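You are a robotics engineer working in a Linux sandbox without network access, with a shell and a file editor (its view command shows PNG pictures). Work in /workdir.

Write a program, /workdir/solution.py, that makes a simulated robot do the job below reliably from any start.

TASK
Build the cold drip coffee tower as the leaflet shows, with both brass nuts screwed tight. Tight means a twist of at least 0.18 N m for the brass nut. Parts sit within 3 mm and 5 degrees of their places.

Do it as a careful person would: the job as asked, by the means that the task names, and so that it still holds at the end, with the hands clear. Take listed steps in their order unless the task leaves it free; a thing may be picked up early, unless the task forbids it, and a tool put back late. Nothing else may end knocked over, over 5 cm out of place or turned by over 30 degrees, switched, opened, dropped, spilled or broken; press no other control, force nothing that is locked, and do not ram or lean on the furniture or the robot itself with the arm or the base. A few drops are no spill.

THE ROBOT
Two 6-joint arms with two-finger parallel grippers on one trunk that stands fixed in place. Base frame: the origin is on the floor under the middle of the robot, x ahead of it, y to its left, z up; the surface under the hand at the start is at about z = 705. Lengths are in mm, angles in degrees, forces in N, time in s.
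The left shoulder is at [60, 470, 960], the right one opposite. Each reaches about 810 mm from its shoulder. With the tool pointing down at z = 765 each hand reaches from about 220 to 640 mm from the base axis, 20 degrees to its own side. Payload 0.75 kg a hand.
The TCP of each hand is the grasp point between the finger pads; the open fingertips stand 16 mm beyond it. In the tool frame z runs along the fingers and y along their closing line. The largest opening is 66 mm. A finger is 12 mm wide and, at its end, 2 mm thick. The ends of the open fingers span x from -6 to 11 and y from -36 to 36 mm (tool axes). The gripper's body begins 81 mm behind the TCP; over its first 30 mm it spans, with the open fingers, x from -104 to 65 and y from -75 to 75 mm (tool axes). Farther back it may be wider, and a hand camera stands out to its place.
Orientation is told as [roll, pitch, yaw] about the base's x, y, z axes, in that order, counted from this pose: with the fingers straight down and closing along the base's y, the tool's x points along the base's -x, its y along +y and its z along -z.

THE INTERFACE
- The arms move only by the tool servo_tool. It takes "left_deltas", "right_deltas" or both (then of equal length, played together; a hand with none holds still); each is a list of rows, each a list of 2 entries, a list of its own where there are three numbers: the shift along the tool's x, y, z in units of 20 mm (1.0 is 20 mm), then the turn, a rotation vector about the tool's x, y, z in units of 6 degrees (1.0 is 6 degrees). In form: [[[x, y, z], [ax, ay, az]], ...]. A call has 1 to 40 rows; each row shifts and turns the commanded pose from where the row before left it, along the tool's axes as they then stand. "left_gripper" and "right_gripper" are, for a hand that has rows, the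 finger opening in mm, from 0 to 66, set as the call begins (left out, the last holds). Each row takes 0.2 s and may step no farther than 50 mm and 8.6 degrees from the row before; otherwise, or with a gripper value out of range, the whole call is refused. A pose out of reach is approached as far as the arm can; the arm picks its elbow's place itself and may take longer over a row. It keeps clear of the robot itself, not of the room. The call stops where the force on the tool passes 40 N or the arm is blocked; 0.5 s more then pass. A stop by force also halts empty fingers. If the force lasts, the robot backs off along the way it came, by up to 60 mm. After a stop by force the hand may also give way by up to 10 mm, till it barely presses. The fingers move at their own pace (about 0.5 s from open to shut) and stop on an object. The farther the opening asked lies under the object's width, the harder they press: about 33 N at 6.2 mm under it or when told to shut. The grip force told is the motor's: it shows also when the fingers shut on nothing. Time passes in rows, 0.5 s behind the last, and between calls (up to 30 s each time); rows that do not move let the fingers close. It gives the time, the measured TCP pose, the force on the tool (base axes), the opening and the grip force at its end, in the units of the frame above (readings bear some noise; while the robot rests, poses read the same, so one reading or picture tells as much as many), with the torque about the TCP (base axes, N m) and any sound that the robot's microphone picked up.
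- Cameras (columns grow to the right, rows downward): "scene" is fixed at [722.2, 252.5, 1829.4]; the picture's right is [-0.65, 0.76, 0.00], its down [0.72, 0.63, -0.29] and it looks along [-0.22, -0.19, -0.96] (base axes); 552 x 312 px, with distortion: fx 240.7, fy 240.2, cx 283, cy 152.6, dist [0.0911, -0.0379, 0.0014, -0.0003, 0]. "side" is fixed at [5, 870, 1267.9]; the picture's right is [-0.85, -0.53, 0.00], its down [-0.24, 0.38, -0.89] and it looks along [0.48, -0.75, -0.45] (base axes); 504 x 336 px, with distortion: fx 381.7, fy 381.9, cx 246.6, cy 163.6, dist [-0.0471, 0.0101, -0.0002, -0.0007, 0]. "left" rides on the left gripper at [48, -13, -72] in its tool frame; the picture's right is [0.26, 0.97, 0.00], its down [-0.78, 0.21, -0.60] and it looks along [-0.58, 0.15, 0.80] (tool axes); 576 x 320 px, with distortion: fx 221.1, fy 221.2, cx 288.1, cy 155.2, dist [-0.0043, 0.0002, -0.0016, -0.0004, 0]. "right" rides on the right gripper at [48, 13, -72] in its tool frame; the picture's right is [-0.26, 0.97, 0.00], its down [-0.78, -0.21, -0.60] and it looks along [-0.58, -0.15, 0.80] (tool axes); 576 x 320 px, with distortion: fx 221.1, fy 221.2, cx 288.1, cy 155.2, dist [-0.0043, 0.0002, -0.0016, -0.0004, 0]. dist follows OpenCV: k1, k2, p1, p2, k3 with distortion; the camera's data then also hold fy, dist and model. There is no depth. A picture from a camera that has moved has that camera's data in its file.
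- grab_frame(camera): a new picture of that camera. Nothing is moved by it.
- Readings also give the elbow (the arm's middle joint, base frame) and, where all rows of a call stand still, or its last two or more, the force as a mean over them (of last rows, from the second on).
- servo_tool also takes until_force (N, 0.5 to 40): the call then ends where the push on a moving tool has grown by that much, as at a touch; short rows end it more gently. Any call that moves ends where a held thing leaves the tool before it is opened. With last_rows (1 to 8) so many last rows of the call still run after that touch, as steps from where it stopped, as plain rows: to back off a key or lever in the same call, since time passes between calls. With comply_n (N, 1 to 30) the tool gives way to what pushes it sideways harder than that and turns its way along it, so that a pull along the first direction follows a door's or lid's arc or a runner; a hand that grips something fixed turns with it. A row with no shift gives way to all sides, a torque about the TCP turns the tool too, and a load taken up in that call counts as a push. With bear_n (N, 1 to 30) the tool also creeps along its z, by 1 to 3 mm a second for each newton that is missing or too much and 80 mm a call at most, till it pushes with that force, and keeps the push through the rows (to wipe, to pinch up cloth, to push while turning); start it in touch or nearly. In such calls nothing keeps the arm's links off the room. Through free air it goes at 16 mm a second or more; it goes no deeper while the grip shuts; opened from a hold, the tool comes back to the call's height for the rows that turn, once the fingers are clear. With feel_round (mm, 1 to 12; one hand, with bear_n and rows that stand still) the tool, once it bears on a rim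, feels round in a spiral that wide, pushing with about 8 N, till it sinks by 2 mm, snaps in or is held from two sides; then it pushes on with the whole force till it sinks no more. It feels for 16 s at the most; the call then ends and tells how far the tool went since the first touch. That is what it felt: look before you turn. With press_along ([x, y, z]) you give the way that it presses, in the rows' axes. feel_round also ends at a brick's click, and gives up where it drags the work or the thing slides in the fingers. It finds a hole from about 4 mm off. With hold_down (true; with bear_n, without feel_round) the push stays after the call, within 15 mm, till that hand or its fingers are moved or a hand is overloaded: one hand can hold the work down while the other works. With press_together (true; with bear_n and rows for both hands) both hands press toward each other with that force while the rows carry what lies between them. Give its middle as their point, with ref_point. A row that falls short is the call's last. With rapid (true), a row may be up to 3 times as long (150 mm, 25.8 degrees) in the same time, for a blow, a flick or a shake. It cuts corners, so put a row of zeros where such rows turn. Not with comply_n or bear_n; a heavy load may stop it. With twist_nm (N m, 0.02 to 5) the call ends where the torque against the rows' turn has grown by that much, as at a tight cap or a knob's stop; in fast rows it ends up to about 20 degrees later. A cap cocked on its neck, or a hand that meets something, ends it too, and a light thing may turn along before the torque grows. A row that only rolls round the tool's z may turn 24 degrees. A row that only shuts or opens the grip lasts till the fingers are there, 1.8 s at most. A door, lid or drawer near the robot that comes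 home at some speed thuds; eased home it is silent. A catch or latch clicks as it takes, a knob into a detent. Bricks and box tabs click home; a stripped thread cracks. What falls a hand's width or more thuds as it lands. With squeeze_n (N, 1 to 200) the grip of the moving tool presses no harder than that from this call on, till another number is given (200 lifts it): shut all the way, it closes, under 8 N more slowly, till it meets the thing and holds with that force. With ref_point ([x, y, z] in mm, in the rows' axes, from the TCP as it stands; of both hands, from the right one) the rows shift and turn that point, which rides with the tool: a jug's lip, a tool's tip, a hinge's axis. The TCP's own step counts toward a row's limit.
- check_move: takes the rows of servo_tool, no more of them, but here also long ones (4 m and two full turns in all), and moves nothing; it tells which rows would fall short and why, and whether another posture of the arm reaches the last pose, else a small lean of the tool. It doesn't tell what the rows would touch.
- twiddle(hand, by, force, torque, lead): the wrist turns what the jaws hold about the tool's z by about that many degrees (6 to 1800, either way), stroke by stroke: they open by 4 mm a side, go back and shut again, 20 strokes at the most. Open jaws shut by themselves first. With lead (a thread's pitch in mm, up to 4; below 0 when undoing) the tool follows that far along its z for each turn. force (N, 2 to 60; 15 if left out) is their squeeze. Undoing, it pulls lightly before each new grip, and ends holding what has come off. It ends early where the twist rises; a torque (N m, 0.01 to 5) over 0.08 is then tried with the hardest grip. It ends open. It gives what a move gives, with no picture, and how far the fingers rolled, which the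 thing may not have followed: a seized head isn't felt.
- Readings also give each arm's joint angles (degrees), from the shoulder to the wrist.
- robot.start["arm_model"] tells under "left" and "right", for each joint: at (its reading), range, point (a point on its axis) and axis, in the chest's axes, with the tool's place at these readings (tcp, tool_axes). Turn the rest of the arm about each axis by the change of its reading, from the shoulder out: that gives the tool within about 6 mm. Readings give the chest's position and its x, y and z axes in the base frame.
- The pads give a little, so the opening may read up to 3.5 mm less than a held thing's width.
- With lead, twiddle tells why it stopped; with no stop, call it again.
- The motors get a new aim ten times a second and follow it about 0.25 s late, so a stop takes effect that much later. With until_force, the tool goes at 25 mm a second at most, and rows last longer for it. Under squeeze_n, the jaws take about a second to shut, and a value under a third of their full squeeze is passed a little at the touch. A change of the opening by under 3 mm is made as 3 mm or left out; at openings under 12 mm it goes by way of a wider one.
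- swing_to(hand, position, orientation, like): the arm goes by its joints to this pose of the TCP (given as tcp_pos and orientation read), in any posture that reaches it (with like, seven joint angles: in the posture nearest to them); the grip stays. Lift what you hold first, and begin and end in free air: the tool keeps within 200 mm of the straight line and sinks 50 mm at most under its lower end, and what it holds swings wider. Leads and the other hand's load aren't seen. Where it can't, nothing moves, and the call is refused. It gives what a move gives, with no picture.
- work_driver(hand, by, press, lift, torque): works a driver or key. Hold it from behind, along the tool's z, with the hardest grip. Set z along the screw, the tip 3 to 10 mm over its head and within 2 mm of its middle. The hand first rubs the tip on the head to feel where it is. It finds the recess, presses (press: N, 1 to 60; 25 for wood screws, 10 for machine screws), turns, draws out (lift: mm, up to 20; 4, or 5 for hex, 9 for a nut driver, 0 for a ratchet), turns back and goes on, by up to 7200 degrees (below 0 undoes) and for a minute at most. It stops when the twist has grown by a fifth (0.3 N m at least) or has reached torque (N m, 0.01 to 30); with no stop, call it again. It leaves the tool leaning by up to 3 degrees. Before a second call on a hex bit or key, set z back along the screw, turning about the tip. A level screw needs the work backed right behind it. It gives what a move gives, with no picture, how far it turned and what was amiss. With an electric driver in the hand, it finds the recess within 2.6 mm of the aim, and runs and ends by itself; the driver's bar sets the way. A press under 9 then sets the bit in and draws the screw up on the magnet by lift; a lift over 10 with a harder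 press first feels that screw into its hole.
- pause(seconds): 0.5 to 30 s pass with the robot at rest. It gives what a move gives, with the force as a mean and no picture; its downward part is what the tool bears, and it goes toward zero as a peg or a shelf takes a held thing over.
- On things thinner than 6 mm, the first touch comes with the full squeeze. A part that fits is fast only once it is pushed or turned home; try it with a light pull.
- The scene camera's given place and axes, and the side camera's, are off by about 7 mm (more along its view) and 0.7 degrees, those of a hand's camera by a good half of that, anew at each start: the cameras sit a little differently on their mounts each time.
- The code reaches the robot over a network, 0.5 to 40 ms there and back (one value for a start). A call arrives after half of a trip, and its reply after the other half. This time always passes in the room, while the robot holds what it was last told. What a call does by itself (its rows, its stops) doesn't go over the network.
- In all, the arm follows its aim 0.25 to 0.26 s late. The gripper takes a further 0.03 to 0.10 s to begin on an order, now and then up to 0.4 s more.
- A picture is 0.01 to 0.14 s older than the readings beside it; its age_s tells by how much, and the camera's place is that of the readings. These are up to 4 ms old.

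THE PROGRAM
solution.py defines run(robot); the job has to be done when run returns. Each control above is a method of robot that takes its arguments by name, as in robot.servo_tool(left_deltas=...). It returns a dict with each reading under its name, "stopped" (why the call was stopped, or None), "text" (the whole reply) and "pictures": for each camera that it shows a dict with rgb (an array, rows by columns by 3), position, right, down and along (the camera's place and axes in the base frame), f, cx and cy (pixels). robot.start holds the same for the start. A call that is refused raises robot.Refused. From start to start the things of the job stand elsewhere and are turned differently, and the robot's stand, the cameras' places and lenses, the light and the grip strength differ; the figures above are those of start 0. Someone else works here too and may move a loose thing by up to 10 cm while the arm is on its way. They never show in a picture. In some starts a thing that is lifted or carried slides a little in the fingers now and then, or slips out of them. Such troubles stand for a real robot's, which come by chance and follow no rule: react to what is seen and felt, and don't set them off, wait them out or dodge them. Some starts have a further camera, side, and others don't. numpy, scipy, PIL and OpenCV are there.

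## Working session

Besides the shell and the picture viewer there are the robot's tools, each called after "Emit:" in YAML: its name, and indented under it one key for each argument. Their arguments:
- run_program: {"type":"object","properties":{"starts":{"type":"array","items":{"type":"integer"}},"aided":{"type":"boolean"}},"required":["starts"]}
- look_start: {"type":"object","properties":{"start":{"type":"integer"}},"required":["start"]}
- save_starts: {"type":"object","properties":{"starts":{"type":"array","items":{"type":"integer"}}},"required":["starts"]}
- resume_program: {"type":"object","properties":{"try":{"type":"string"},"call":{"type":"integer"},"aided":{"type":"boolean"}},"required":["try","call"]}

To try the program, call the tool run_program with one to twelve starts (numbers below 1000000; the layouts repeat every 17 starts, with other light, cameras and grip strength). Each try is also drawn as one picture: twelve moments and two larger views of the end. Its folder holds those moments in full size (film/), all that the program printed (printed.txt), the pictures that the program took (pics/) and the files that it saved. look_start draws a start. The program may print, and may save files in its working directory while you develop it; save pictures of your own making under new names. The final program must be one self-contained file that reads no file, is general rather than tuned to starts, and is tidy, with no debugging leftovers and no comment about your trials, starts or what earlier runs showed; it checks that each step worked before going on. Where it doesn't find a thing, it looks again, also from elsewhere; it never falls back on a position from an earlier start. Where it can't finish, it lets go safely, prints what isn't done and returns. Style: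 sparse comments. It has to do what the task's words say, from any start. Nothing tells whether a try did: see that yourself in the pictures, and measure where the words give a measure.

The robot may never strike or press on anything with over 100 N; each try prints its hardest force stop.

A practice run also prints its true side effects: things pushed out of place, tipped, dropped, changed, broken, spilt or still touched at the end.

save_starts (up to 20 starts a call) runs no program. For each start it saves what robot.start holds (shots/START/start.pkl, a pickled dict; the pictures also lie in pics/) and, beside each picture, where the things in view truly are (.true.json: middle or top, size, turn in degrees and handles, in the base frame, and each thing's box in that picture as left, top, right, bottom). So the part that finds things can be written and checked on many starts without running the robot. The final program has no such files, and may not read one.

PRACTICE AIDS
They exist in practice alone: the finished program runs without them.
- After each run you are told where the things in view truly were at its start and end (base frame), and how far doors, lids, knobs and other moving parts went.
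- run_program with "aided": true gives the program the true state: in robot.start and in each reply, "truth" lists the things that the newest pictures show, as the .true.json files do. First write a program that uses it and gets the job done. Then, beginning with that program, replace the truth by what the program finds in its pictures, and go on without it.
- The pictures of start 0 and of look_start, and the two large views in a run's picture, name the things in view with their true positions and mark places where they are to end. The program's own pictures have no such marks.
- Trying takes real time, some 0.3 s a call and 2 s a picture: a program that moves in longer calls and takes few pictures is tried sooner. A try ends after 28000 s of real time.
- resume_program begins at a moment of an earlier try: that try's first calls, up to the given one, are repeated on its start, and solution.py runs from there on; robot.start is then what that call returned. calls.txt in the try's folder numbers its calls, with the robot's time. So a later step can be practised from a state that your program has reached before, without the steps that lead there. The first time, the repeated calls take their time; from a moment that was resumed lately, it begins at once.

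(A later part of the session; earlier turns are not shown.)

```bash
cd /workdir && ls && wc -l src/*.py dev/*.py tools/*.py && ls runs | tail -20
```

```text
ck
dev
mk.sh
pics
runs
shots
solution.py
src
src_old3
start0
tools
v
   187 src/a_geom.py
   175 src/b_shapes.py
   168 src/c_view.py
   129 src/d_fit.py
   189 src/e_arm.py
    68 src/f_room.py
    98 src/g_cell.py
    63 src/h_grasp.py
   115 src/k_hands.py
   354 src/m_tower.py
    21 dev/p1.py
    18 dev/p2.py
    16 dev/p3.py
    18 dev/p4.py
     9 dev/p5.py
    58 dev/probe_lib.py
    18 dev/q1.py
    23 dev/q2.py
    11 dev/q3.py
    43 dev/q4.py
    22 dev/q5.py
    16 dev/q6.py
     8 dev/q7.py
    22 dev/q8.py
    61 dev/rec.py
    14 tools/an1.py
    35 tools/an2.py
     9 tools/an3.py
    21 tools/an4.py
    62 tools/ba.py
    17 tools/cam.py
    13 tools/ed.py
    23 tools/kin.py
    20 tools/lay.py
   143 tools/load.py
     6 tools/mkcell.py
    16 tools/mont.py
    11 tools/tri_finger.py
     6 tools/up.py
  2306 total
012_start0
012_start1
012_start2
012_start3
012_start4
012_start5
013_start0
013_start5
014_start0
015_start0
016_start0
017_start0
018_start0
019_start0
020_start0
021_start0
022_start0
023_start0
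024_start0
025_start0
```

```bash
cd /workdir && cat src/a_geom.py src/b_shapes.py
```

```text
"""Builds the cold drip coffee tower with two arms, guided by the hand cameras."""
import collections
import copy
import itertools

import cv2
import numpy as np
from scipy.sparse.csgraph import dijkstra
from scipy.spatial import ConvexHull
from scipy.spatial.distance import cdist

cv2.setNumThreads(1)

TABLE = 705.0
EX, EY, EZ = np.eye(3)
rad, deg, norm = np.radians, np.degrees, np.linalg.norm


class Trouble(Exception):
    """A step did not work."""


# ---------------------------------------------------------------- geometry

def unit(v):
    return v / np.maximum(norm(v, axis=-1, keepdims=True), 1e-12)


def rot(vector):
    return cv2.Rodrigues(np.asarray(vector, float))[0]


def rotvec(R):
    v = np.array([R[2, 1] - R[1, 2], R[0, 2] - R[2, 0], R[1, 0] - R[0, 1]]) / 2
    sine, cosine = norm(v), (np.trace(R) - 1) / 2
    if cosine < -0.99:
        return cv2.Rodrigues(np.ascontiguousarray(R))[0].ravel()
    return v * np.arctan2(sine, cosine) / max(sine, 1e-12)


def rx(a):
    c, s = np.cos(a), np.sin(a)
    return np.array([[1, 0, 0], [0, c, -s], [0, s, c]])


def ry(a):
    c, s = np.cos(a), np.sin(a)
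    return np.array([[c, 0, s], [0, 1, 0], [-s, 0, c]])


def rz(a):
    c, s = np.cos(a), np.sin(a)
    return np.array([[c, -s, 0], [s, c, 0], [0, 0, 1]])


def squared_up(R):
    u, _, v = np.linalg.svd(np.asarray(R, float))
    return u @ v


def pose(p=(0, 0, 0), R=np.eye(3)):
    T = np.eye(4)
    T[:3, :3], T[:3, 3] = R, p
    return T


def inverse(T):
    return pose(-T[:3, :3].T @ T[:3, 3], T[:3, :3].T)


def apply(T, points):
    return np.asarray(points, float) @ T[:3, :3].T + T[:3, 3]


def shifted(T, step):
    return pose(T[:3, 3] + step, T[:3, :3])


def nudged(T, x):
    """T shifted by x[:3] and turned about its own origin by x[3:], both in the outer axes."""
    return pose(T[:3, 3] + x[:3], rot(x[3:]) @ T[:3, :3])


def difference(A, B):
    """The nudge that takes B to A."""
    return np.r_[A[:3, 3] - B[:3, 3], rotvec(A[:3, :3] @ B[:3, :3].T)]


def angle(a, b):
    return np.arccos(np.clip(unit(a) @ unit(b), -1, 1))


def turn_onto(a, b):
    axis = np.cross(a, b)
    if norm(axis) < 1e-9:
        axis = np.cross(a, EX if abs(a[0]) < 0.9 else EY)
    return rot(unit(axis) * angle(a, b))


def wrap(a):
    return (a + np.pi) % (2 * np.pi) - np.pi


def cross_matrices(v):
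    o = np.zeros(len(v))
    return np.stack([o, -v[:, 2], v[:, 1], v[:, 2], o, -v[:, 0], -v[:, 1], v[:, 0], o], 1).reshape(-1, 3, 3)


def camera_pose(picture):
    return pose(picture["position"], squared_up(np.array([picture[k] for k in ("right", "down", "along")]).T))


# ---------------------------------------------------------------- kinematics

class Chain:
    """One arm's kinematics. Angles are radians, signed alike for both arms."""

    JOINTS = [0, 1, 3, 4, 5, 6]

    def __init__(self, start, name):
        model = start["arm_model"][name]
        chest = np.round(start["chest position"])
        points = np.array(model["point"])[self.JOINTS] + chest
        flip = np.sign(model["axis"][0][2])
        self.signs = np.array([flip, 1, 1, flip, 1, flip])
        self.limits = rad(np.array(model["range"])[self.JOINTS])
        at = rad(np.array(model["at"])[self.JOINTS]) * self.signs
        tool = pose(model["tcp"] + chest, squared_up(np.array(model["tool_axes"]).T))
        self.shoulder = points[1]
        upper = (rz(at[0]) @ ry(at[1])).T @ (points[2] - points[1])
        self.upper, self.bend = norm(upper), np.arctan2(upper[0], upper[2])
        self.fore = norm(points[4] - points[2])
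        self.hand = norm(tool[:3, 3] - points[4])
        self.told_mount = inverse(tool) @ camera_pose(start["pictures"][name])
        self.mount = self.told_mount.copy()
        self.offsets = np.zeros(6)

    def links(self, q):
        """Tool pose, joint axes and a point on each axis."""
        waist = rz(q[0])
        elbow = self.shoulder + self.upper * waist @ ry(q[1] + self.bend)[:, 2]
        fore = waist @ ry(q[1] + q[2])
        wrist = elbow + self.fore * fore[:, 2]
        rolled = fore @ rz(q[3])
        R = rolled @ ry(q[4]) @ rz(q[5])
        axes = np.array([EZ, waist[:, 1], waist[:, 1], fore[:, 2], rolled[:, 1], R[:, 2]])
        points = np.array([self.shoulder, self.shoulder, elbow, wrist, wrist, wrist])
        return pose(wrist + self.hand * R[:, 2], R), axes, points

    def fk(self, q):
        return self.links(q)[0]

    def jacobian(self, q, point=None):
        T, axes, points = self.links(q)
        return np.r_[np.cross(axes, (T[:3, 3] if point is None else point) - points).T, axes.T]

    def ik(self, T, near=None):
        """The elbow-up posture for a tool pose, or None out of reach."""
        w = T[:3, 3] - self.hand * T[:3, 2] - self.shoulder
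        d = norm(w)
        if not abs(self.upper - self.fore) + 1 < d < self.upper + self.fore - 0.01:
            return None
        q0, slope = np.arctan2(w[1], w[0]), np.arctan2(np.hypot(w[0], w[1]), w[2])
        upper = slope - np.arccos((self.upper ** 2 + d * d - self.fore ** 2) / (2 * self.upper * d))
        fore = slope + np.arccos((self.fore ** 2 + d * d - self.upper ** 2) / (2 * self.fore * d))
        M = (rz(q0) @ ry(fore)).T @ T[:3, :3]
        q = np.array([q0, upper - self.bend, fore - upper + self.bend, np.arctan2(M[1, 2], M[0, 2]),
                      np.arccos(np.clip(M[2, 2], -1, 1)), np.arctan2(M[2, 1], -M[2, 0])])
        if near is not None and abs(wrap(q[3] - near[3])) > np.pi / 2:
            q[3:] = wrap(q[3] + np.pi), -q[4], wrap(q[5] + np.pi)
        return q

    def slack(self, q):
        """How far the posture stays from the joint limits, the stretched elbow and the straight wrist."""
        told = q - self.offsets
        return min((told - self.limits[:, 0]).min(), (self.limits[:, 1] - told).min(),
                   q[2] - self.bend - rad(14), q[4] - rad(14), rad(115) - abs(q[3]))

    def read(self, reply, name):
        o = rad(reply[name + "_orientation"])
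        T = pose(reply[name + "_tcp_pos"], rz(o[2]) @ ry(o[1]) @ rx(o[0]) @ ry(np.pi))
        rough = rad(np.array(reply[name + "_joint angles"])[self.JOINTS]) * self.signs
        fine = self.ik(T, rough)
        return fine if fine is not None and abs(fine - rough).max() < rad(0.3) else rough

    def camera(self, told):
        return self.fk(told + self.offsets) @ self.mount


# ---------------------------------------------------------------- shapes

class Shape:
    """A rigid thing of upright tubes (r_in, r_out, z0, z1[, x]) and plates (dx, dy, z0, z1, holes as (x, r))."""

    def __init__(self, tubes=(), plates=(), wires=(), rings=()):
        self.tubes = np.array([(*t, 0)[:5] for t in tubes], float).reshape(-1, 5)
        self.plates = plates
        rings = list(rings) + [(r, z, t[4]) for t in self.tubes for r in t[:2] for z in t[2:4] if r > 0]
        lines = list(wires)
        for dx, dy, z0, z1, holes in plates:
            rings += [(r, z, x) for x, r in holes for z in (z0, z1)]
            corners = itertools.product((-dx, dx), (-dy, dy), (z0, z1))
            lines += [(a, b) for a, b in itertools.combinations(corners, 2) if np.count_nonzero(np.subtract(a, b)) == 1]
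        self.rings = [ring for ring in rings if rings.count(ring) == 1]
        pieces = []
        for r, z, x in self.rings:
            a = np.linspace(0, 2 * np.pi, int(max(24, r * 5)), endpoint=False)
            out = np.c_[np.cos(a), np.sin(a), 0 * a]
            pieces.append(np.c_[r * out + [x, 0, z], np.cross(EZ, out) * r * a[1]])
        pieces += [self.line(a, b) for a, b in lines]
        self.fixed = np.vstack(pieces)
        low, high = self.fixed[:, :3].min(0), self.fixed[:, :3].max(0)
        self.middle, self.height = (low + high) / 2, high[2]
        self.radius = norm(self.fixed[:, :3] - self.middle, axis=1).max()

    @staticmethod
    def line(a, b):
        n = int(norm(np.subtract(b, a)) / 1.2) + 1
        step = np.subtract(b, a) / n
        return np.c_[a + step * (np.arange(n)[:, None] + 0.5), np.tile(step, (n, 1))]

    def edges(self, eye):
        """Points on the edges and outlines seen from the eye, each with the step to its neighbour."""
        pieces = [self.fixed]
        for _, r, z0, z1, x in self.tubes:
            away = np.hypot(eye[0] - x, eye[1])
            if away > r * 1.02:
                for a in np.arctan2(eye[1], eye[0] - x) + np.array([1, -1]) * np.arccos(r / away):
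                    u, v = x + r * np.cos(a), r * np.sin(a)
                    pieces.append(self.line((u, v, z0), (u, v, z1)))
        both = np.vstack(pieces)
        return both[:, :3], both[:, 3:]

    def blocks(self, points, eye, skin=0.25):
        """Which of the straight ways from the points to the eye pass through the thing."""
        d = eye - points
        d = np.where(abs(d) < 1e-6, 1e-6, d)
        hit = np.zeros(len(points), bool)
        for r0, r1, z0, z1, x in self.tubes:
            t = np.clip((np.array([[z0 + skin], [z1 - skin]]) - points[:, 2]) / d[:, 2], 0, 1)
            p, a = points[:, :2] - [x, 0], (d[:, :2] ** 2).sum(1)
            b, c = (p * d[:, :2]).sum(1), (p * p).sum(1)
            nearest = np.clip(-b / a, t.min(0), t.max(0))
            hit |= ((t[0] != t[1]) & ((a * nearest + 2 * b) * nearest + c < (r1 - skin) ** 2)
                    & (((a * t + 2 * b) * t + c).max(0) > (r0 + skin) ** 2))
        for dx, dy, z0, z1, holes in self.plates:
            box = np.array([[[skin - dx, skin - dy, z0 + skin]], [[dx - skin, dy - skin, z1 - skin]]])
            t = (box - points) / d
            t = np.clip([t.min(0).max(1), t.max(0).min(1)], 0, 1)
            inside = t[0] < t[1]
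            ends = points[:, :2] + t[:, :, None] * d[:, :2]
            for x, r in holes:
                inside &= norm(ends - [x, 0], axis=2).max(0) > r + skin
            hit |= inside
        return hit

    def distance(self, points):
        x, y, z = points.T
        least = np.full(len(points), np.inf)
        for r0, r1, z0, z1, at in self.tubes:
            r = np.hypot(x - at, y)
            least = np.minimum(least, outside(np.maximum(r - r1, r0 - r) if r0 else r - r1, np.maximum(z0 - z, z - z1)))
        for dx, dy, z0, z1, holes in self.plates:
            flat = outside(abs(x) - dx, abs(y) - dy)
            for at, r in holes:
                flat = np.maximum(flat, r - np.hypot(x - at, y))
            least = np.minimum(least, outside(flat, np.maximum(z0 - z, z - z1)))
        return least

    def balls(self):
        """Balls (x, y, z, r) that roughly make up the outside."""
        balls = [filled(-dx, dx, -dy, dy, z0, z1, 6) for dx, dy, z0, z1, _ in self.plates]
        for _, r, z0, z1, x in self.tubes:
            small = min(r, 5, (z1 - z0) / 2 + 1)
            turns = np.linspace(0, 2 * np.pi, int((r - small) * 0.8) + 1, endpoint=False)
            balls.append([(x + (r - small) * np.cos(a), (r - small) * np.sin(a), z, small)
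                          for z in spread(z0, z1, small, 2.5) for a in turns])
        return np.vstack(balls)


class Hull:
    """A convex shape that only hides things."""

    def __init__(self, corners, skin=1.5):
        self.planes = ConvexHull(corners).equations - [0, 0, 0, skin]
        self.middle = np.mean(corners, axis=0)
        self.radius = norm(corners - self.middle, axis=1).max() + 2 * skin

    def blocks(self, points, eye):
        rate = (eye - points) @ self.planes[:, :3].T + 1e-9
        t = -(points @ self.planes[:, :3].T + self.planes[:, 3]) / rate
        return np.where(rate < 0, t, 0).max(1).clip(0) < np.where(rate > 0, t, 1).min(1).clip(max=1)


def outside(a, b):
    return np.hypot(np.maximum(a, 0), np.maximum(b, 0)) + np.minimum(np.maximum(a, b), 0)


def spread(a, b, r, pitch=1.3):
    if b - a <= 2 * r:
        return [(a + b) / 2]
    return np.linspace(a + 0.9 * r, b - 0.9 * r, int((b - a - 1.8 * r) / (pitch * r)) + 2)


def filled(x0, x1, y0, y1, z0, z1, r):
    return np.array(list(itertools.product(spread(x0, x1, r), spread(y0, y1, r), spread(z0, z1, r), [r])))


class Body:
    """A shape at a pose."""

    def __init__(self, kind, T, shape=None):
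        self.kind, self.shape, self.T = kind, shape or SHAPES[kind], T
        self.score, self.seen = 0.0, 0

    @property
    def middle(self):
        return apply(self.T, self.shape.middle)

    @property
    def tilt(self):
        return angle(self.T[:3, 2], EZ)

    def blocks(self, points, eye):
        d = eye - points
        t = np.clip(((self.middle - points) * d).sum(1) / (d * d).sum(1), 0, 1)
        near = norm(points + t[:, None] * d - self.middle, axis=1) < self.shape.radius
        if near.any():
            back = inverse(self.T)
            near[near] = self.shape.blocks(apply(back, points[near]), apply(back, eye))
        return near


ROD = 75.0
SHAPES = {
    "base": Shape([t + (x,) for x in (-ROD, ROD) for t in ((0, 7, 25, 105), (0, 4, 105, 223))],
                  [(100, 60, 0, 25, [])], rings=[(30, 25, 0)]),
    "jar": Shape([(0, 28.5, 0, 3), (26.3, 28.5, 3, 62)]),
    "strainer": Shape([(0, 24.7, 0, 2), (21.8, 24.7, 2, 7), (21.8, 29, 7, 17)]),
    "shelf": Shape(plates=[(95, 27, 0, 10, [(0, 17.5), (-ROD, 5.5), (ROD, 5.5)])]),
    "cup": Shape([(3, 16.3, 0, 16), (3, 27, 16, 19.5), (24.7, 27, 19.5, 64)]),
    "filter": Shape([(0, 23, 0, 3), (0, 4, 3, 66)]),
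    "spreader": Shape([(4.8, 23.3, 0, 6), (4.8, 27, 6, 15)]),
    "sleeve": Shape([(4.8, 9, 0, 84)]),
    "nut": Shape([(4.2, 8.3, 0, 5), (4.2, 14, 5, 16)]),
    "tank": Shape([(4, 16.3, 0, 14), (4, 28.5, 14, 17), (26.2, 28.5, 17, 74)]),
    "valve": Shape([(0, 4, 0, 22), (0, 7, 22, 26), (0, 3.5, 26, 79.5), (0, 6.5, 79.5, 100)]),
    "lid": Shape([(7.4, 24.8, 0, 5.7), (7.4, 28.5, 5.7, 15)]),
    "board": Shape(plates=[(122.5, 170, 0, 9, [])]),
}


FINGER_EDGES = np.array([[(13.01, 11.32, -7.11), (8.99, 2.95, 12.47)], [(8.39, 0.16, 15.86), (0.16, 0.07, 15.56)],
                         [(-3.11, 0.46, 11.17), (-10.16, 2.38, -8.98)]])


def finger_pieces(opening):
    tip = [(x, y, 16) for x in (-1.5, 9) for y in (0, 2.5)]
    mid = [(x, y, -33) for x in (-19, 18) for y in (6, 22)]
    bump = [(x, y, z) for x, z in ((17, -33), (26, -42), (26, -52), (-24, -52), (-19, -33)) for y in (6, 26)]
    root = [(x, y, z) for x in (-24, 19) for y in (6, 26) for z in (-52, -81)]
    return [(np.array(p, float) + [0, opening / 2, 0]) * [1, side, 1] for side in (1, -1) for p in (tip + mid, bump, root)]
```

```bash
cd /workdir && cat src/c_view.py src/d_fit.py
```

```text
# ---------------------------------------------------------------- pictures and self-calibration

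PLAY = rad([0.08, 0.08, 0.08, 0.16, 0.12, 0.35])


class View:
    """An undistorted picture of a hand camera, with the fingers masked out."""

    def __init__(self, picture, chain, told, opening):
        self.K = np.array([[picture["f"], 0, picture["cx"]], [0, picture.get("fy", picture["f"]), picture["cy"]],
                           [0, 0, 1]])
        rgb = np.ascontiguousarray(picture["rgb"], np.uint8)
        self.size = rgb.shape[1::-1]
        maps = cv2.initUndistortRectifyMap(self.K, np.array(picture.get("dist", np.zeros(5))), None, self.K,
                                           self.size, cv2.CV_32FC1)
        self.rgb = cv2.remap(rgb, *maps, cv2.INTER_CUBIC, borderMode=cv2.BORDER_REPLICATE)
        self.smooth = cv2.GaussianBlur(self.rgb.astype(np.float32), (0, 0), 0.5)
        self.grain = 3 + 1.2 * np.median(norm(self.smooth[::4, 2:] - self.smooth[::4, :-2], axis=2)) / 2
        self.chain, self.told, self.opening = chain, told, opening
        self.play, self.hidden = np.zeros(6), []
        self.locate()

    def locate(self):
        self.T = self.fitted = self.chain.camera(self.told + self.play)
        self.tool = self.T @ inverse(self.chain.mount)
        self.free = np.zeros(self.size[::-1], np.uint8)
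        self.free[2:-2, 2:-2] = 1
        for corners in finger_pieces(self.opening):
            self.cover(apply(self.tool, corners))
        self.free = cv2.erode(self.free, np.ones((7, 7), np.uint8))

    def cover(self, corners):
        """Masks the outline of a convex body."""
        c = apply(inverse(self.T), corners)
        front, back = c[c[:, 2] > 5], c[c[:, 2] <= 5]
        if len(front):
            cuts = [a + (b - a) * (a[2] - 5) / (a[2] - b[2]) for a in front for b in back]
            uv = np.vstack([front] + cuts) @ self.K.T
            hull = cv2.convexHull(np.clip(uv[:, :2] / uv[:, 2:], -2e4, 2e4).round().astype(np.int32))
            cv2.fillConvexPoly(self.free, hull, 0)

    def project(self, points, T=None):
        T = self.T if T is None else T
        c = (points - T[:3, 3]) @ T[:3, :3]
        depth = np.maximum(c[..., 2], 1e-3)
        return c[..., :2] / depth[..., None] * self.K[[0, 1], [0, 1]] + self.K[:2, 2], depth

    def rays(self, uv):
        return np.c_[uv, np.ones(len(uv))] @ np.linalg.inv(self.K).T @ self.T[:3, :3].T

    def sees(self, uv):
        u = np.clip(uv[..., 0] + 0.5, 0, self.size[0] - 1).astype(int)
        v = np.clip(uv[..., 1] + 0.5, 0, self.size[1] - 1).astype(int)
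        return self.free[v, u] > 0

    def joint_map(self):
        return self.chain.jacobian(self.told + self.play + self.chain.offsets, self.T[:3, 3])


def table_features(view, step=1.3, half=420):
    """SIFT features of the picture laid flat on the table: pixels, places and descriptors."""
    middle = view.T[:3, 3] + view.T[:3, 2] * 200
    axis = np.arange(-half, half, step)
    grid = np.stack([*np.meshgrid(middle[0] + axis, middle[1] + axis), np.full((len(axis),) * 2, TABLE)], -1)
    uv, depth = view.project(grid)
    usable = view.sees(uv) & (depth > 50) & (norm(grid - view.T[:3, 3], axis=-1) < 620) & (grid[..., 0] > 170)
    grey = cv2.GaussianBlur(view.rgb.astype(np.float32).sum(2), (0, 0), 0.5)
    flat = cv2.remap(np.log(grey + 60), uv.astype(np.float32), None, cv2.INTER_CUBIC, borderMode=cv2.BORDER_REPLICATE)
    flat = np.uint8(128 + 127 * np.tanh(7 * (flat - cv2.GaussianBlur(flat, (0, 0), 10))))
    sift = cv2.SIFT_create(1500, contrastThreshold=0.02, edgeThreshold=14, enable_precise_upscale=True)
    spots = {k.pt: k for k in sift.detect(flat, cv2.erode(usable.astype(np.uint8), np.ones((9, 9))))}
    for k in spots.values():
        k.angle = 0
    keys, words = sift.compute(flat, list(spots.values()))
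    if len(keys) < 10:
        return None
    places = np.array([k.pt for k in keys]) * step - half + middle[:2]
    pixels = view.project(np.c_[places, np.full(len(places), TABLE)])[0]
    return pixels, places, np.sqrt(words / (words.sum(1, keepdims=True) + 1e-6))


def table_matches(views):
    features = [table_features(v) for v in views]
    matches = []
    for (i, a), (j, b) in itertools.combinations([f for f in enumerate(features) if f[1]], 2):
        near = (abs(a[1][:, None, 0] - b[1][:, 0]) < 90) & (abs(a[1][:, None, 1] - b[1][:, 1]) < 90)
        gap = np.sqrt(np.maximum(2 - 2 * (a[2] @ b[2].T) * near, 0))
        best, two = gap.argmin(1), np.partition(gap, 1, axis=1)[:, :2]
        mine = np.flatnonzero((two[:, 0] < 0.82 * two[:, 1]) & (gap.argmin(0)[best] == np.arange(len(best))))
        if len(mine) >= 12:
            agree = cv2.findHomography(a[1][mine], b[1][best[mine]], cv2.RANSAC, 1.8)[1]
            if agree is not None and agree.sum() >= 10:
                mine = mine[agree.ravel() > 0]
                matches.append((i, j, a[0][mine], b[0][best[mine]]))
    return matches


def on_table(view, uv, height):
    """Where pixels meet the table, how that moves with the camera and the table, and its covariance."""
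    d = view.rays(uv)
    reach = (height - view.T[2, 3]) / d[:, 2]
    along = (np.eye(3) - d[:, :, None] / d[:, 2, None, None] * EZ)[:, :2]
    slope = np.concatenate([along, -along @ cross_matrices(d * reach[:, None])], 2)
    blur = along @ view.T[:3, :2] * (0.5 * reach / view.K[0, 0])[:, None, None]
    return view.T[:2, 3] + d[:, :2] * reach[:, None], slope, d[:, :2] / d[:, 2:], blur @ blur.transpose(0, 2, 1)


def own_fingers(views):
    """The median of one camera's pictures, in which only its fingers stay sharp, and their edges."""
    view = copy.copy(views[0])
    view.smooth, view.free = np.median([v.smooth for v in views], axis=0), np.ones_like(view.free)
    edges = FINGER_EDGES + [0, view.opening / 2, 0]
    return view, Body("fingers", np.eye(4), Shape(wires=np.vstack([edges, edges * [1, -1, 1]])))


def finger_terms(view, fingers, reach):
    """The normal equations that the fingers' edges give for the camera's mount."""
    mount = view.chain.mount
    points, uv, normal, slope = outline(fingers, view, mount, [])
    places, strengths = crossings(view, uv, normal, reach)
    J = np.c_[slope, np.cross(points - mount[:3, 3], slope)]
    w = 2 * strengths[:, 0] / (1 + (4 * places[:, 0] / reach) ** 2)
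    return J.T * w @ J, J.T * w @ places[:, 0]


def calibrate(chains, views):
    """Finds the joints' zero errors and the cameras' mounts from the table's grain; gives the matches per view."""
    matches = table_matches(views)
    fingers = [own_fingers([v for v in views if v.chain is chain]) for chain in chains]
    n, first = len(views), 12 * len(chains)
    sigma = np.r_[np.tile(np.r_[[rad(2.5)] * 6, [3.0] * 3, [rad(0.4)] * 3], len(chains)), np.tile(PLAY, n), 3.0]
    x = np.zeros(len(sigma))
    for turn in range(15):
        H, g, counts = np.zeros((6 * n + 1,) * 2), np.zeros(6 * n + 1), np.zeros(n, int)
        for i, j, a, b in matches:
            A, B = on_table(views[i], a, TABLE + x[-1]), on_table(views[j], b, TABLE + x[-1])
            white = np.linalg.inv(np.linalg.cholesky(A[3] + B[3]))
            r = (white @ (A[0] - B[0])[:, :, None])[:, :, 0]
            J = white @ np.concatenate([A[1], -B[1], (A[2] - B[2])[:, :, None]], 2)
            miss = norm(r, axis=1)
            w = np.repeat((1 + (miss / max(1.5, 60 * 0.55 ** turn)) ** 2) ** -2 / 4, 2)
            J, cols = J.reshape(-1, 13), np.r_[6 * i:6 * i + 6, 6 * j:6 * j + 6, 6 * n]
            H[np.ix_(cols, cols)] += J.T * w @ J
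            g[cols] += J.T * w @ r.ravel()
            counts[[i, j]] += (miss < 2).sum()
        G = np.zeros((6 * n + 1, len(x)))
        G[-1, -1] = 1
        for i, view in enumerate(views):
            rows, k = slice(6 * i, 6 * i + 6), 12 * chains.index(view.chain)
            G[rows, k:k + 6] = G[rows, first + 6 * i:first + 6 * i + 6] = view.joint_map()
            G[rows, k + 6:k + 12] = np.kron(np.eye(2), view.tool[:3, :3])
        H, g = G.T @ H @ G + np.diag(sigma ** -2), G.T @ g + x / sigma ** 2
        for k, own in enumerate(fingers if turn > 7 else []):
            mount = slice(12 * k + 6, 12 * k + 12)
            terms = finger_terms(*own, max(3, 42 - 3.5 * turn))
            H[mount, mount] += terms[0]
            g[mount] += terms[1]
        x -= np.linalg.solve(H, g)
        for k, chain in enumerate(chains):
            chain.offsets = x[12 * k:12 * k + 6].copy()
            chain.mount = nudged(chain.told_mount, x[12 * k + 6:12 * k + 12])
        for i, view in enumerate(views):
            view.play = x[first + 6 * i:first + 6 * i + 6].copy()
            view.locate()
    calibrate.info = (x, np.sqrt(np.diag(np.linalg.inv(H))))  # DEV
    return counts


# ---------------------------------------------------------------- fitting shapes to picture edges

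SWAY = rad([0.15, 0.15, 0.15, 0.2, 0.2, 0.4])
DICE = np.random.default_rng(0)


def freedom(bodies, shift, turn, axes=np.eye(3), pivot=None):
    """How bodies may be off together (mm and degrees, one sigma), as twists about each one's origin."""
    pivot = bodies[0].middle if pivot is None else pivot
    turns, used = axes * rad(turn), np.r_[shift, turn] > 0
    return {b: np.block([[axes * shift, np.cross(turns.T, b.T[:3, 3] - pivot).T], [np.zeros((3, 3)), turns]])[:, used]
            for b in bodies}


def outline(body, view, T, blockers, gap=3.0):
    """The body's visible edge points: places, pixels, normals and how they move per millimetre."""
    points, steps = body.shape.edges(apply(inverse(body.T), T[:3, 3]))
    points, steps = apply(body.T, points), steps @ body.T[:3, :3].T
    uv, depth = view.project(points, T)
    along = view.project(points + steps * 0.1, T)[0] - uv
    keep = view.sees(uv) & (depth > 15)
    keep &= np.diff(np.cumsum(keep * np.minimum(10 * norm(along, axis=1), gap)) // gap, prepend=0) > 0
    for other in blockers:
        keep[keep] = ~other.blocks(points[keep], T[:3, 3])
    uv, normal = uv[keep], unit(along[keep])[:, ::-1] * [1, -1]
    slope = np.c_[normal * view.K[[0, 1], [0, 1]], -((uv - view.K[:2, 2]) * normal).sum(1)] / depth[keep, None]
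    return points[keep], uv, normal, slope @ T[:3, :3].T


def crossings(view, uv, normal, reach):
    """The strongest picture edges along each normal: offsets in pixels and strengths from 0 to 1."""
    offsets = np.arange(-reach - 1.5, reach + 1.6, 0.5)
    across = normal[:, ::-1] * [1, -1]
    at = uv[:, None, None] + offsets[:, None] * normal[:, None, None] + \
        np.array([-1.5, 0, 1.5])[:, None, None] * across[:, None, None]
    strip = cv2.remap(view.smooth, at.reshape(len(uv), -1, 2).astype(np.float32), None, cv2.INTER_CUBIC,
                      borderMode=cv2.BORDER_REPLICATE).reshape(len(uv), 3, -1, 3)
    change = strip[:, :, 3:] - strip[:, :, :-3]
    g = norm(change.mean(1), axis=2) / 1.5
    askew = norm(change[:, 0] - change[:, 2], axis=2) / 3
    a, b, c = g[:, :-2], g[:, 1:-1], g[:, 2:]
    place = offsets[2:-3] + 0.25 + 0.25 * (a - c) / np.minimum(a - 2 * b + c, -1e-6)
    strength = b * b / (b * b + view.grain ** 2 + 3 * askew[:, 1:-1] ** 2)
    strength *= (b > a) & (b >= c) & view.sees(at[:, 1, 2:-3])
    top = np.argsort(-strength, axis=1)[:, :2 + int(reach // 3)]
    return np.take_along_axis(place, top, 1), np.take_along_axis(strength, top, 1)


def snap(d, places, strengths, width):
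    pull = strengths * np.exp(-0.5 * ((places - d[..., None]) / width) ** 2)
    return pull.max(-1), places[np.arange(len(places)), pull.argmax(-1)]


def settle(J, places, strengths, x0, starts, widths):
    """Moves each start to the nearest good agreement of edges and prior; gives the best and its covariance."""
    x, eye = starts, np.eye(J.shape[1])
    for width in widths:
        pull, target = snap(x @ J.T, places, strengths, width)
        weighted = (pull ** 2 / (pull + 0.15) / (1.5 * width) ** 2)[:, None, :] * J.T
        H = weighted @ J + eye
        x = np.linalg.solve(H, weighted @ target[:, :, None] - x0[:, None])[:, :, 0]
    best = np.argmax(snap(x @ J.T, places, strengths, widths[-1])[0].sum(1) - 0.7 * ((x + x0) ** 2).sum(1))
    return x[best], np.linalg.inv(H[best])


def promising(J, places, strengths, x0, reach, keep=14):
    """Draws poses from the prior and keeps those that lie on most edges."""
    steps = np.arange(-reach - 2, reach + 3, dtype=np.float32)
    table = snap(np.tile(steps[:, None], len(J)), places, strengths, 2.0)[0]
    table[[0, -1]] = table.mean()
    x = DICE.normal(size=(2400, J.shape[1])) * DICE.uniform(0.3, 1.3, (2400, 1))
    x[0] = 0
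    for spread in (0.2, 0):
        index = np.clip(x @ J.T + reach + 2.5, 0, len(steps) - 1).astype(int)
        merit = table[index, np.arange(len(J))].sum(1) - 0.7 * ((x + x0) ** 2).sum(1)
        x = x[np.argsort(-merit)[:60]]
        if spread:
            x = np.vstack([x] + [x + DICE.normal(size=x.shape) * spread for _ in range(15)])
    return x[:keep]


def fit(freedoms, views, others=(), reach=10, fixed=(), gap=3.0):
    """Fits bodies to the views within their freedoms; all but the fixed views may sway a little.

    Each body gets its score (the share of its edges found), the number of edge points seen and its covariance.
    Gives the score of all together.
    """
    ends = np.cumsum([0] + [next(iter(f.values())).shape[1] for f in freedoms] + [6 * (v not in fixed) for v in views])
    n, x, modes = ends[len(freedoms)], np.zeros(ends[-1]), {}
    for k, group in enumerate(freedoms):
        for body, twists in group.items():
            modes.setdefault(body, np.zeros((6, len(x))))[:, ends[k]:ends[k + 1]] = twists
            body.score, body.seen, body.spread = 0.0, 0, np.eye(6) * 1e4
    sways = [np.zeros((6, len(x))) for _ in views]
    for k, (view, sway) in enumerate(zip(views, sways), len(freedoms)):
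        if view not in fixed:
            sway[:, ends[k]:ends[k + 1]] = view.joint_map() * SWAY
    origins, blockers = {b: b.T for b in modes}, list(modes) + [b for b in others if b not in modes]
    for stage, span in enumerate((reach, 4, 3)):
        found, cameras = [], [nudged(view.T, sway @ x) for view, sway in zip(views, sways)]
        for (i, body), (view, sway, T) in itertools.product(enumerate(modes), zip(views, sways, cameras)):
            points, uv, normal, slope = outline(body, view, T, blockers + view.hidden, gap * (1.5 if span > 4 else 1))
            if len(uv) > 3:
                J = np.c_[slope, np.cross(points - body.T[:3, 3], slope)] @ modes[body] \
                    - np.c_[slope, np.cross(points - T[:3, 3], slope)] @ sway
                found.append((J, *crossings(view, uv, normal, span), np.full(len(uv), i)))
        if not found:
            return 0.0
        J, places, strengths, owner = map(np.concatenate, zip(*found))
        if span > 4:
            few = slice(None, None, len(J) // 500 + 1)
            part = J[few, :n], places[few], strengths[few], x[:n]
            x[:n] += settle(*part, promising(*part, span), (2.5, 2, 1.5, 1.2))[0]
        else:
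            step, cover = settle(J, places, strengths, x, np.zeros((1, len(x))),
                                 (1.6, 1.3, 1, 0.8) if stage < 2 else (0.9, 0.7, 0.6))
            x += step
            pull = snap(J @ step, places, strengths, 0.9)[0]
            for i, (body, twists) in enumerate(modes.items()):
                body.seen = int((owner == i).sum())
                body.score = pull[owner == i].sum() / (body.seen + 5)
                body.spread = twists @ cover @ twists.T
        for body, twists in modes.items():
            body.T = nudged(origins[body], twists @ x)
    for view, sway in zip(views, sways):
        view.fitted = nudged(view.T, sway @ x)
    return pull.sum() / (len(pull) + 5)
```

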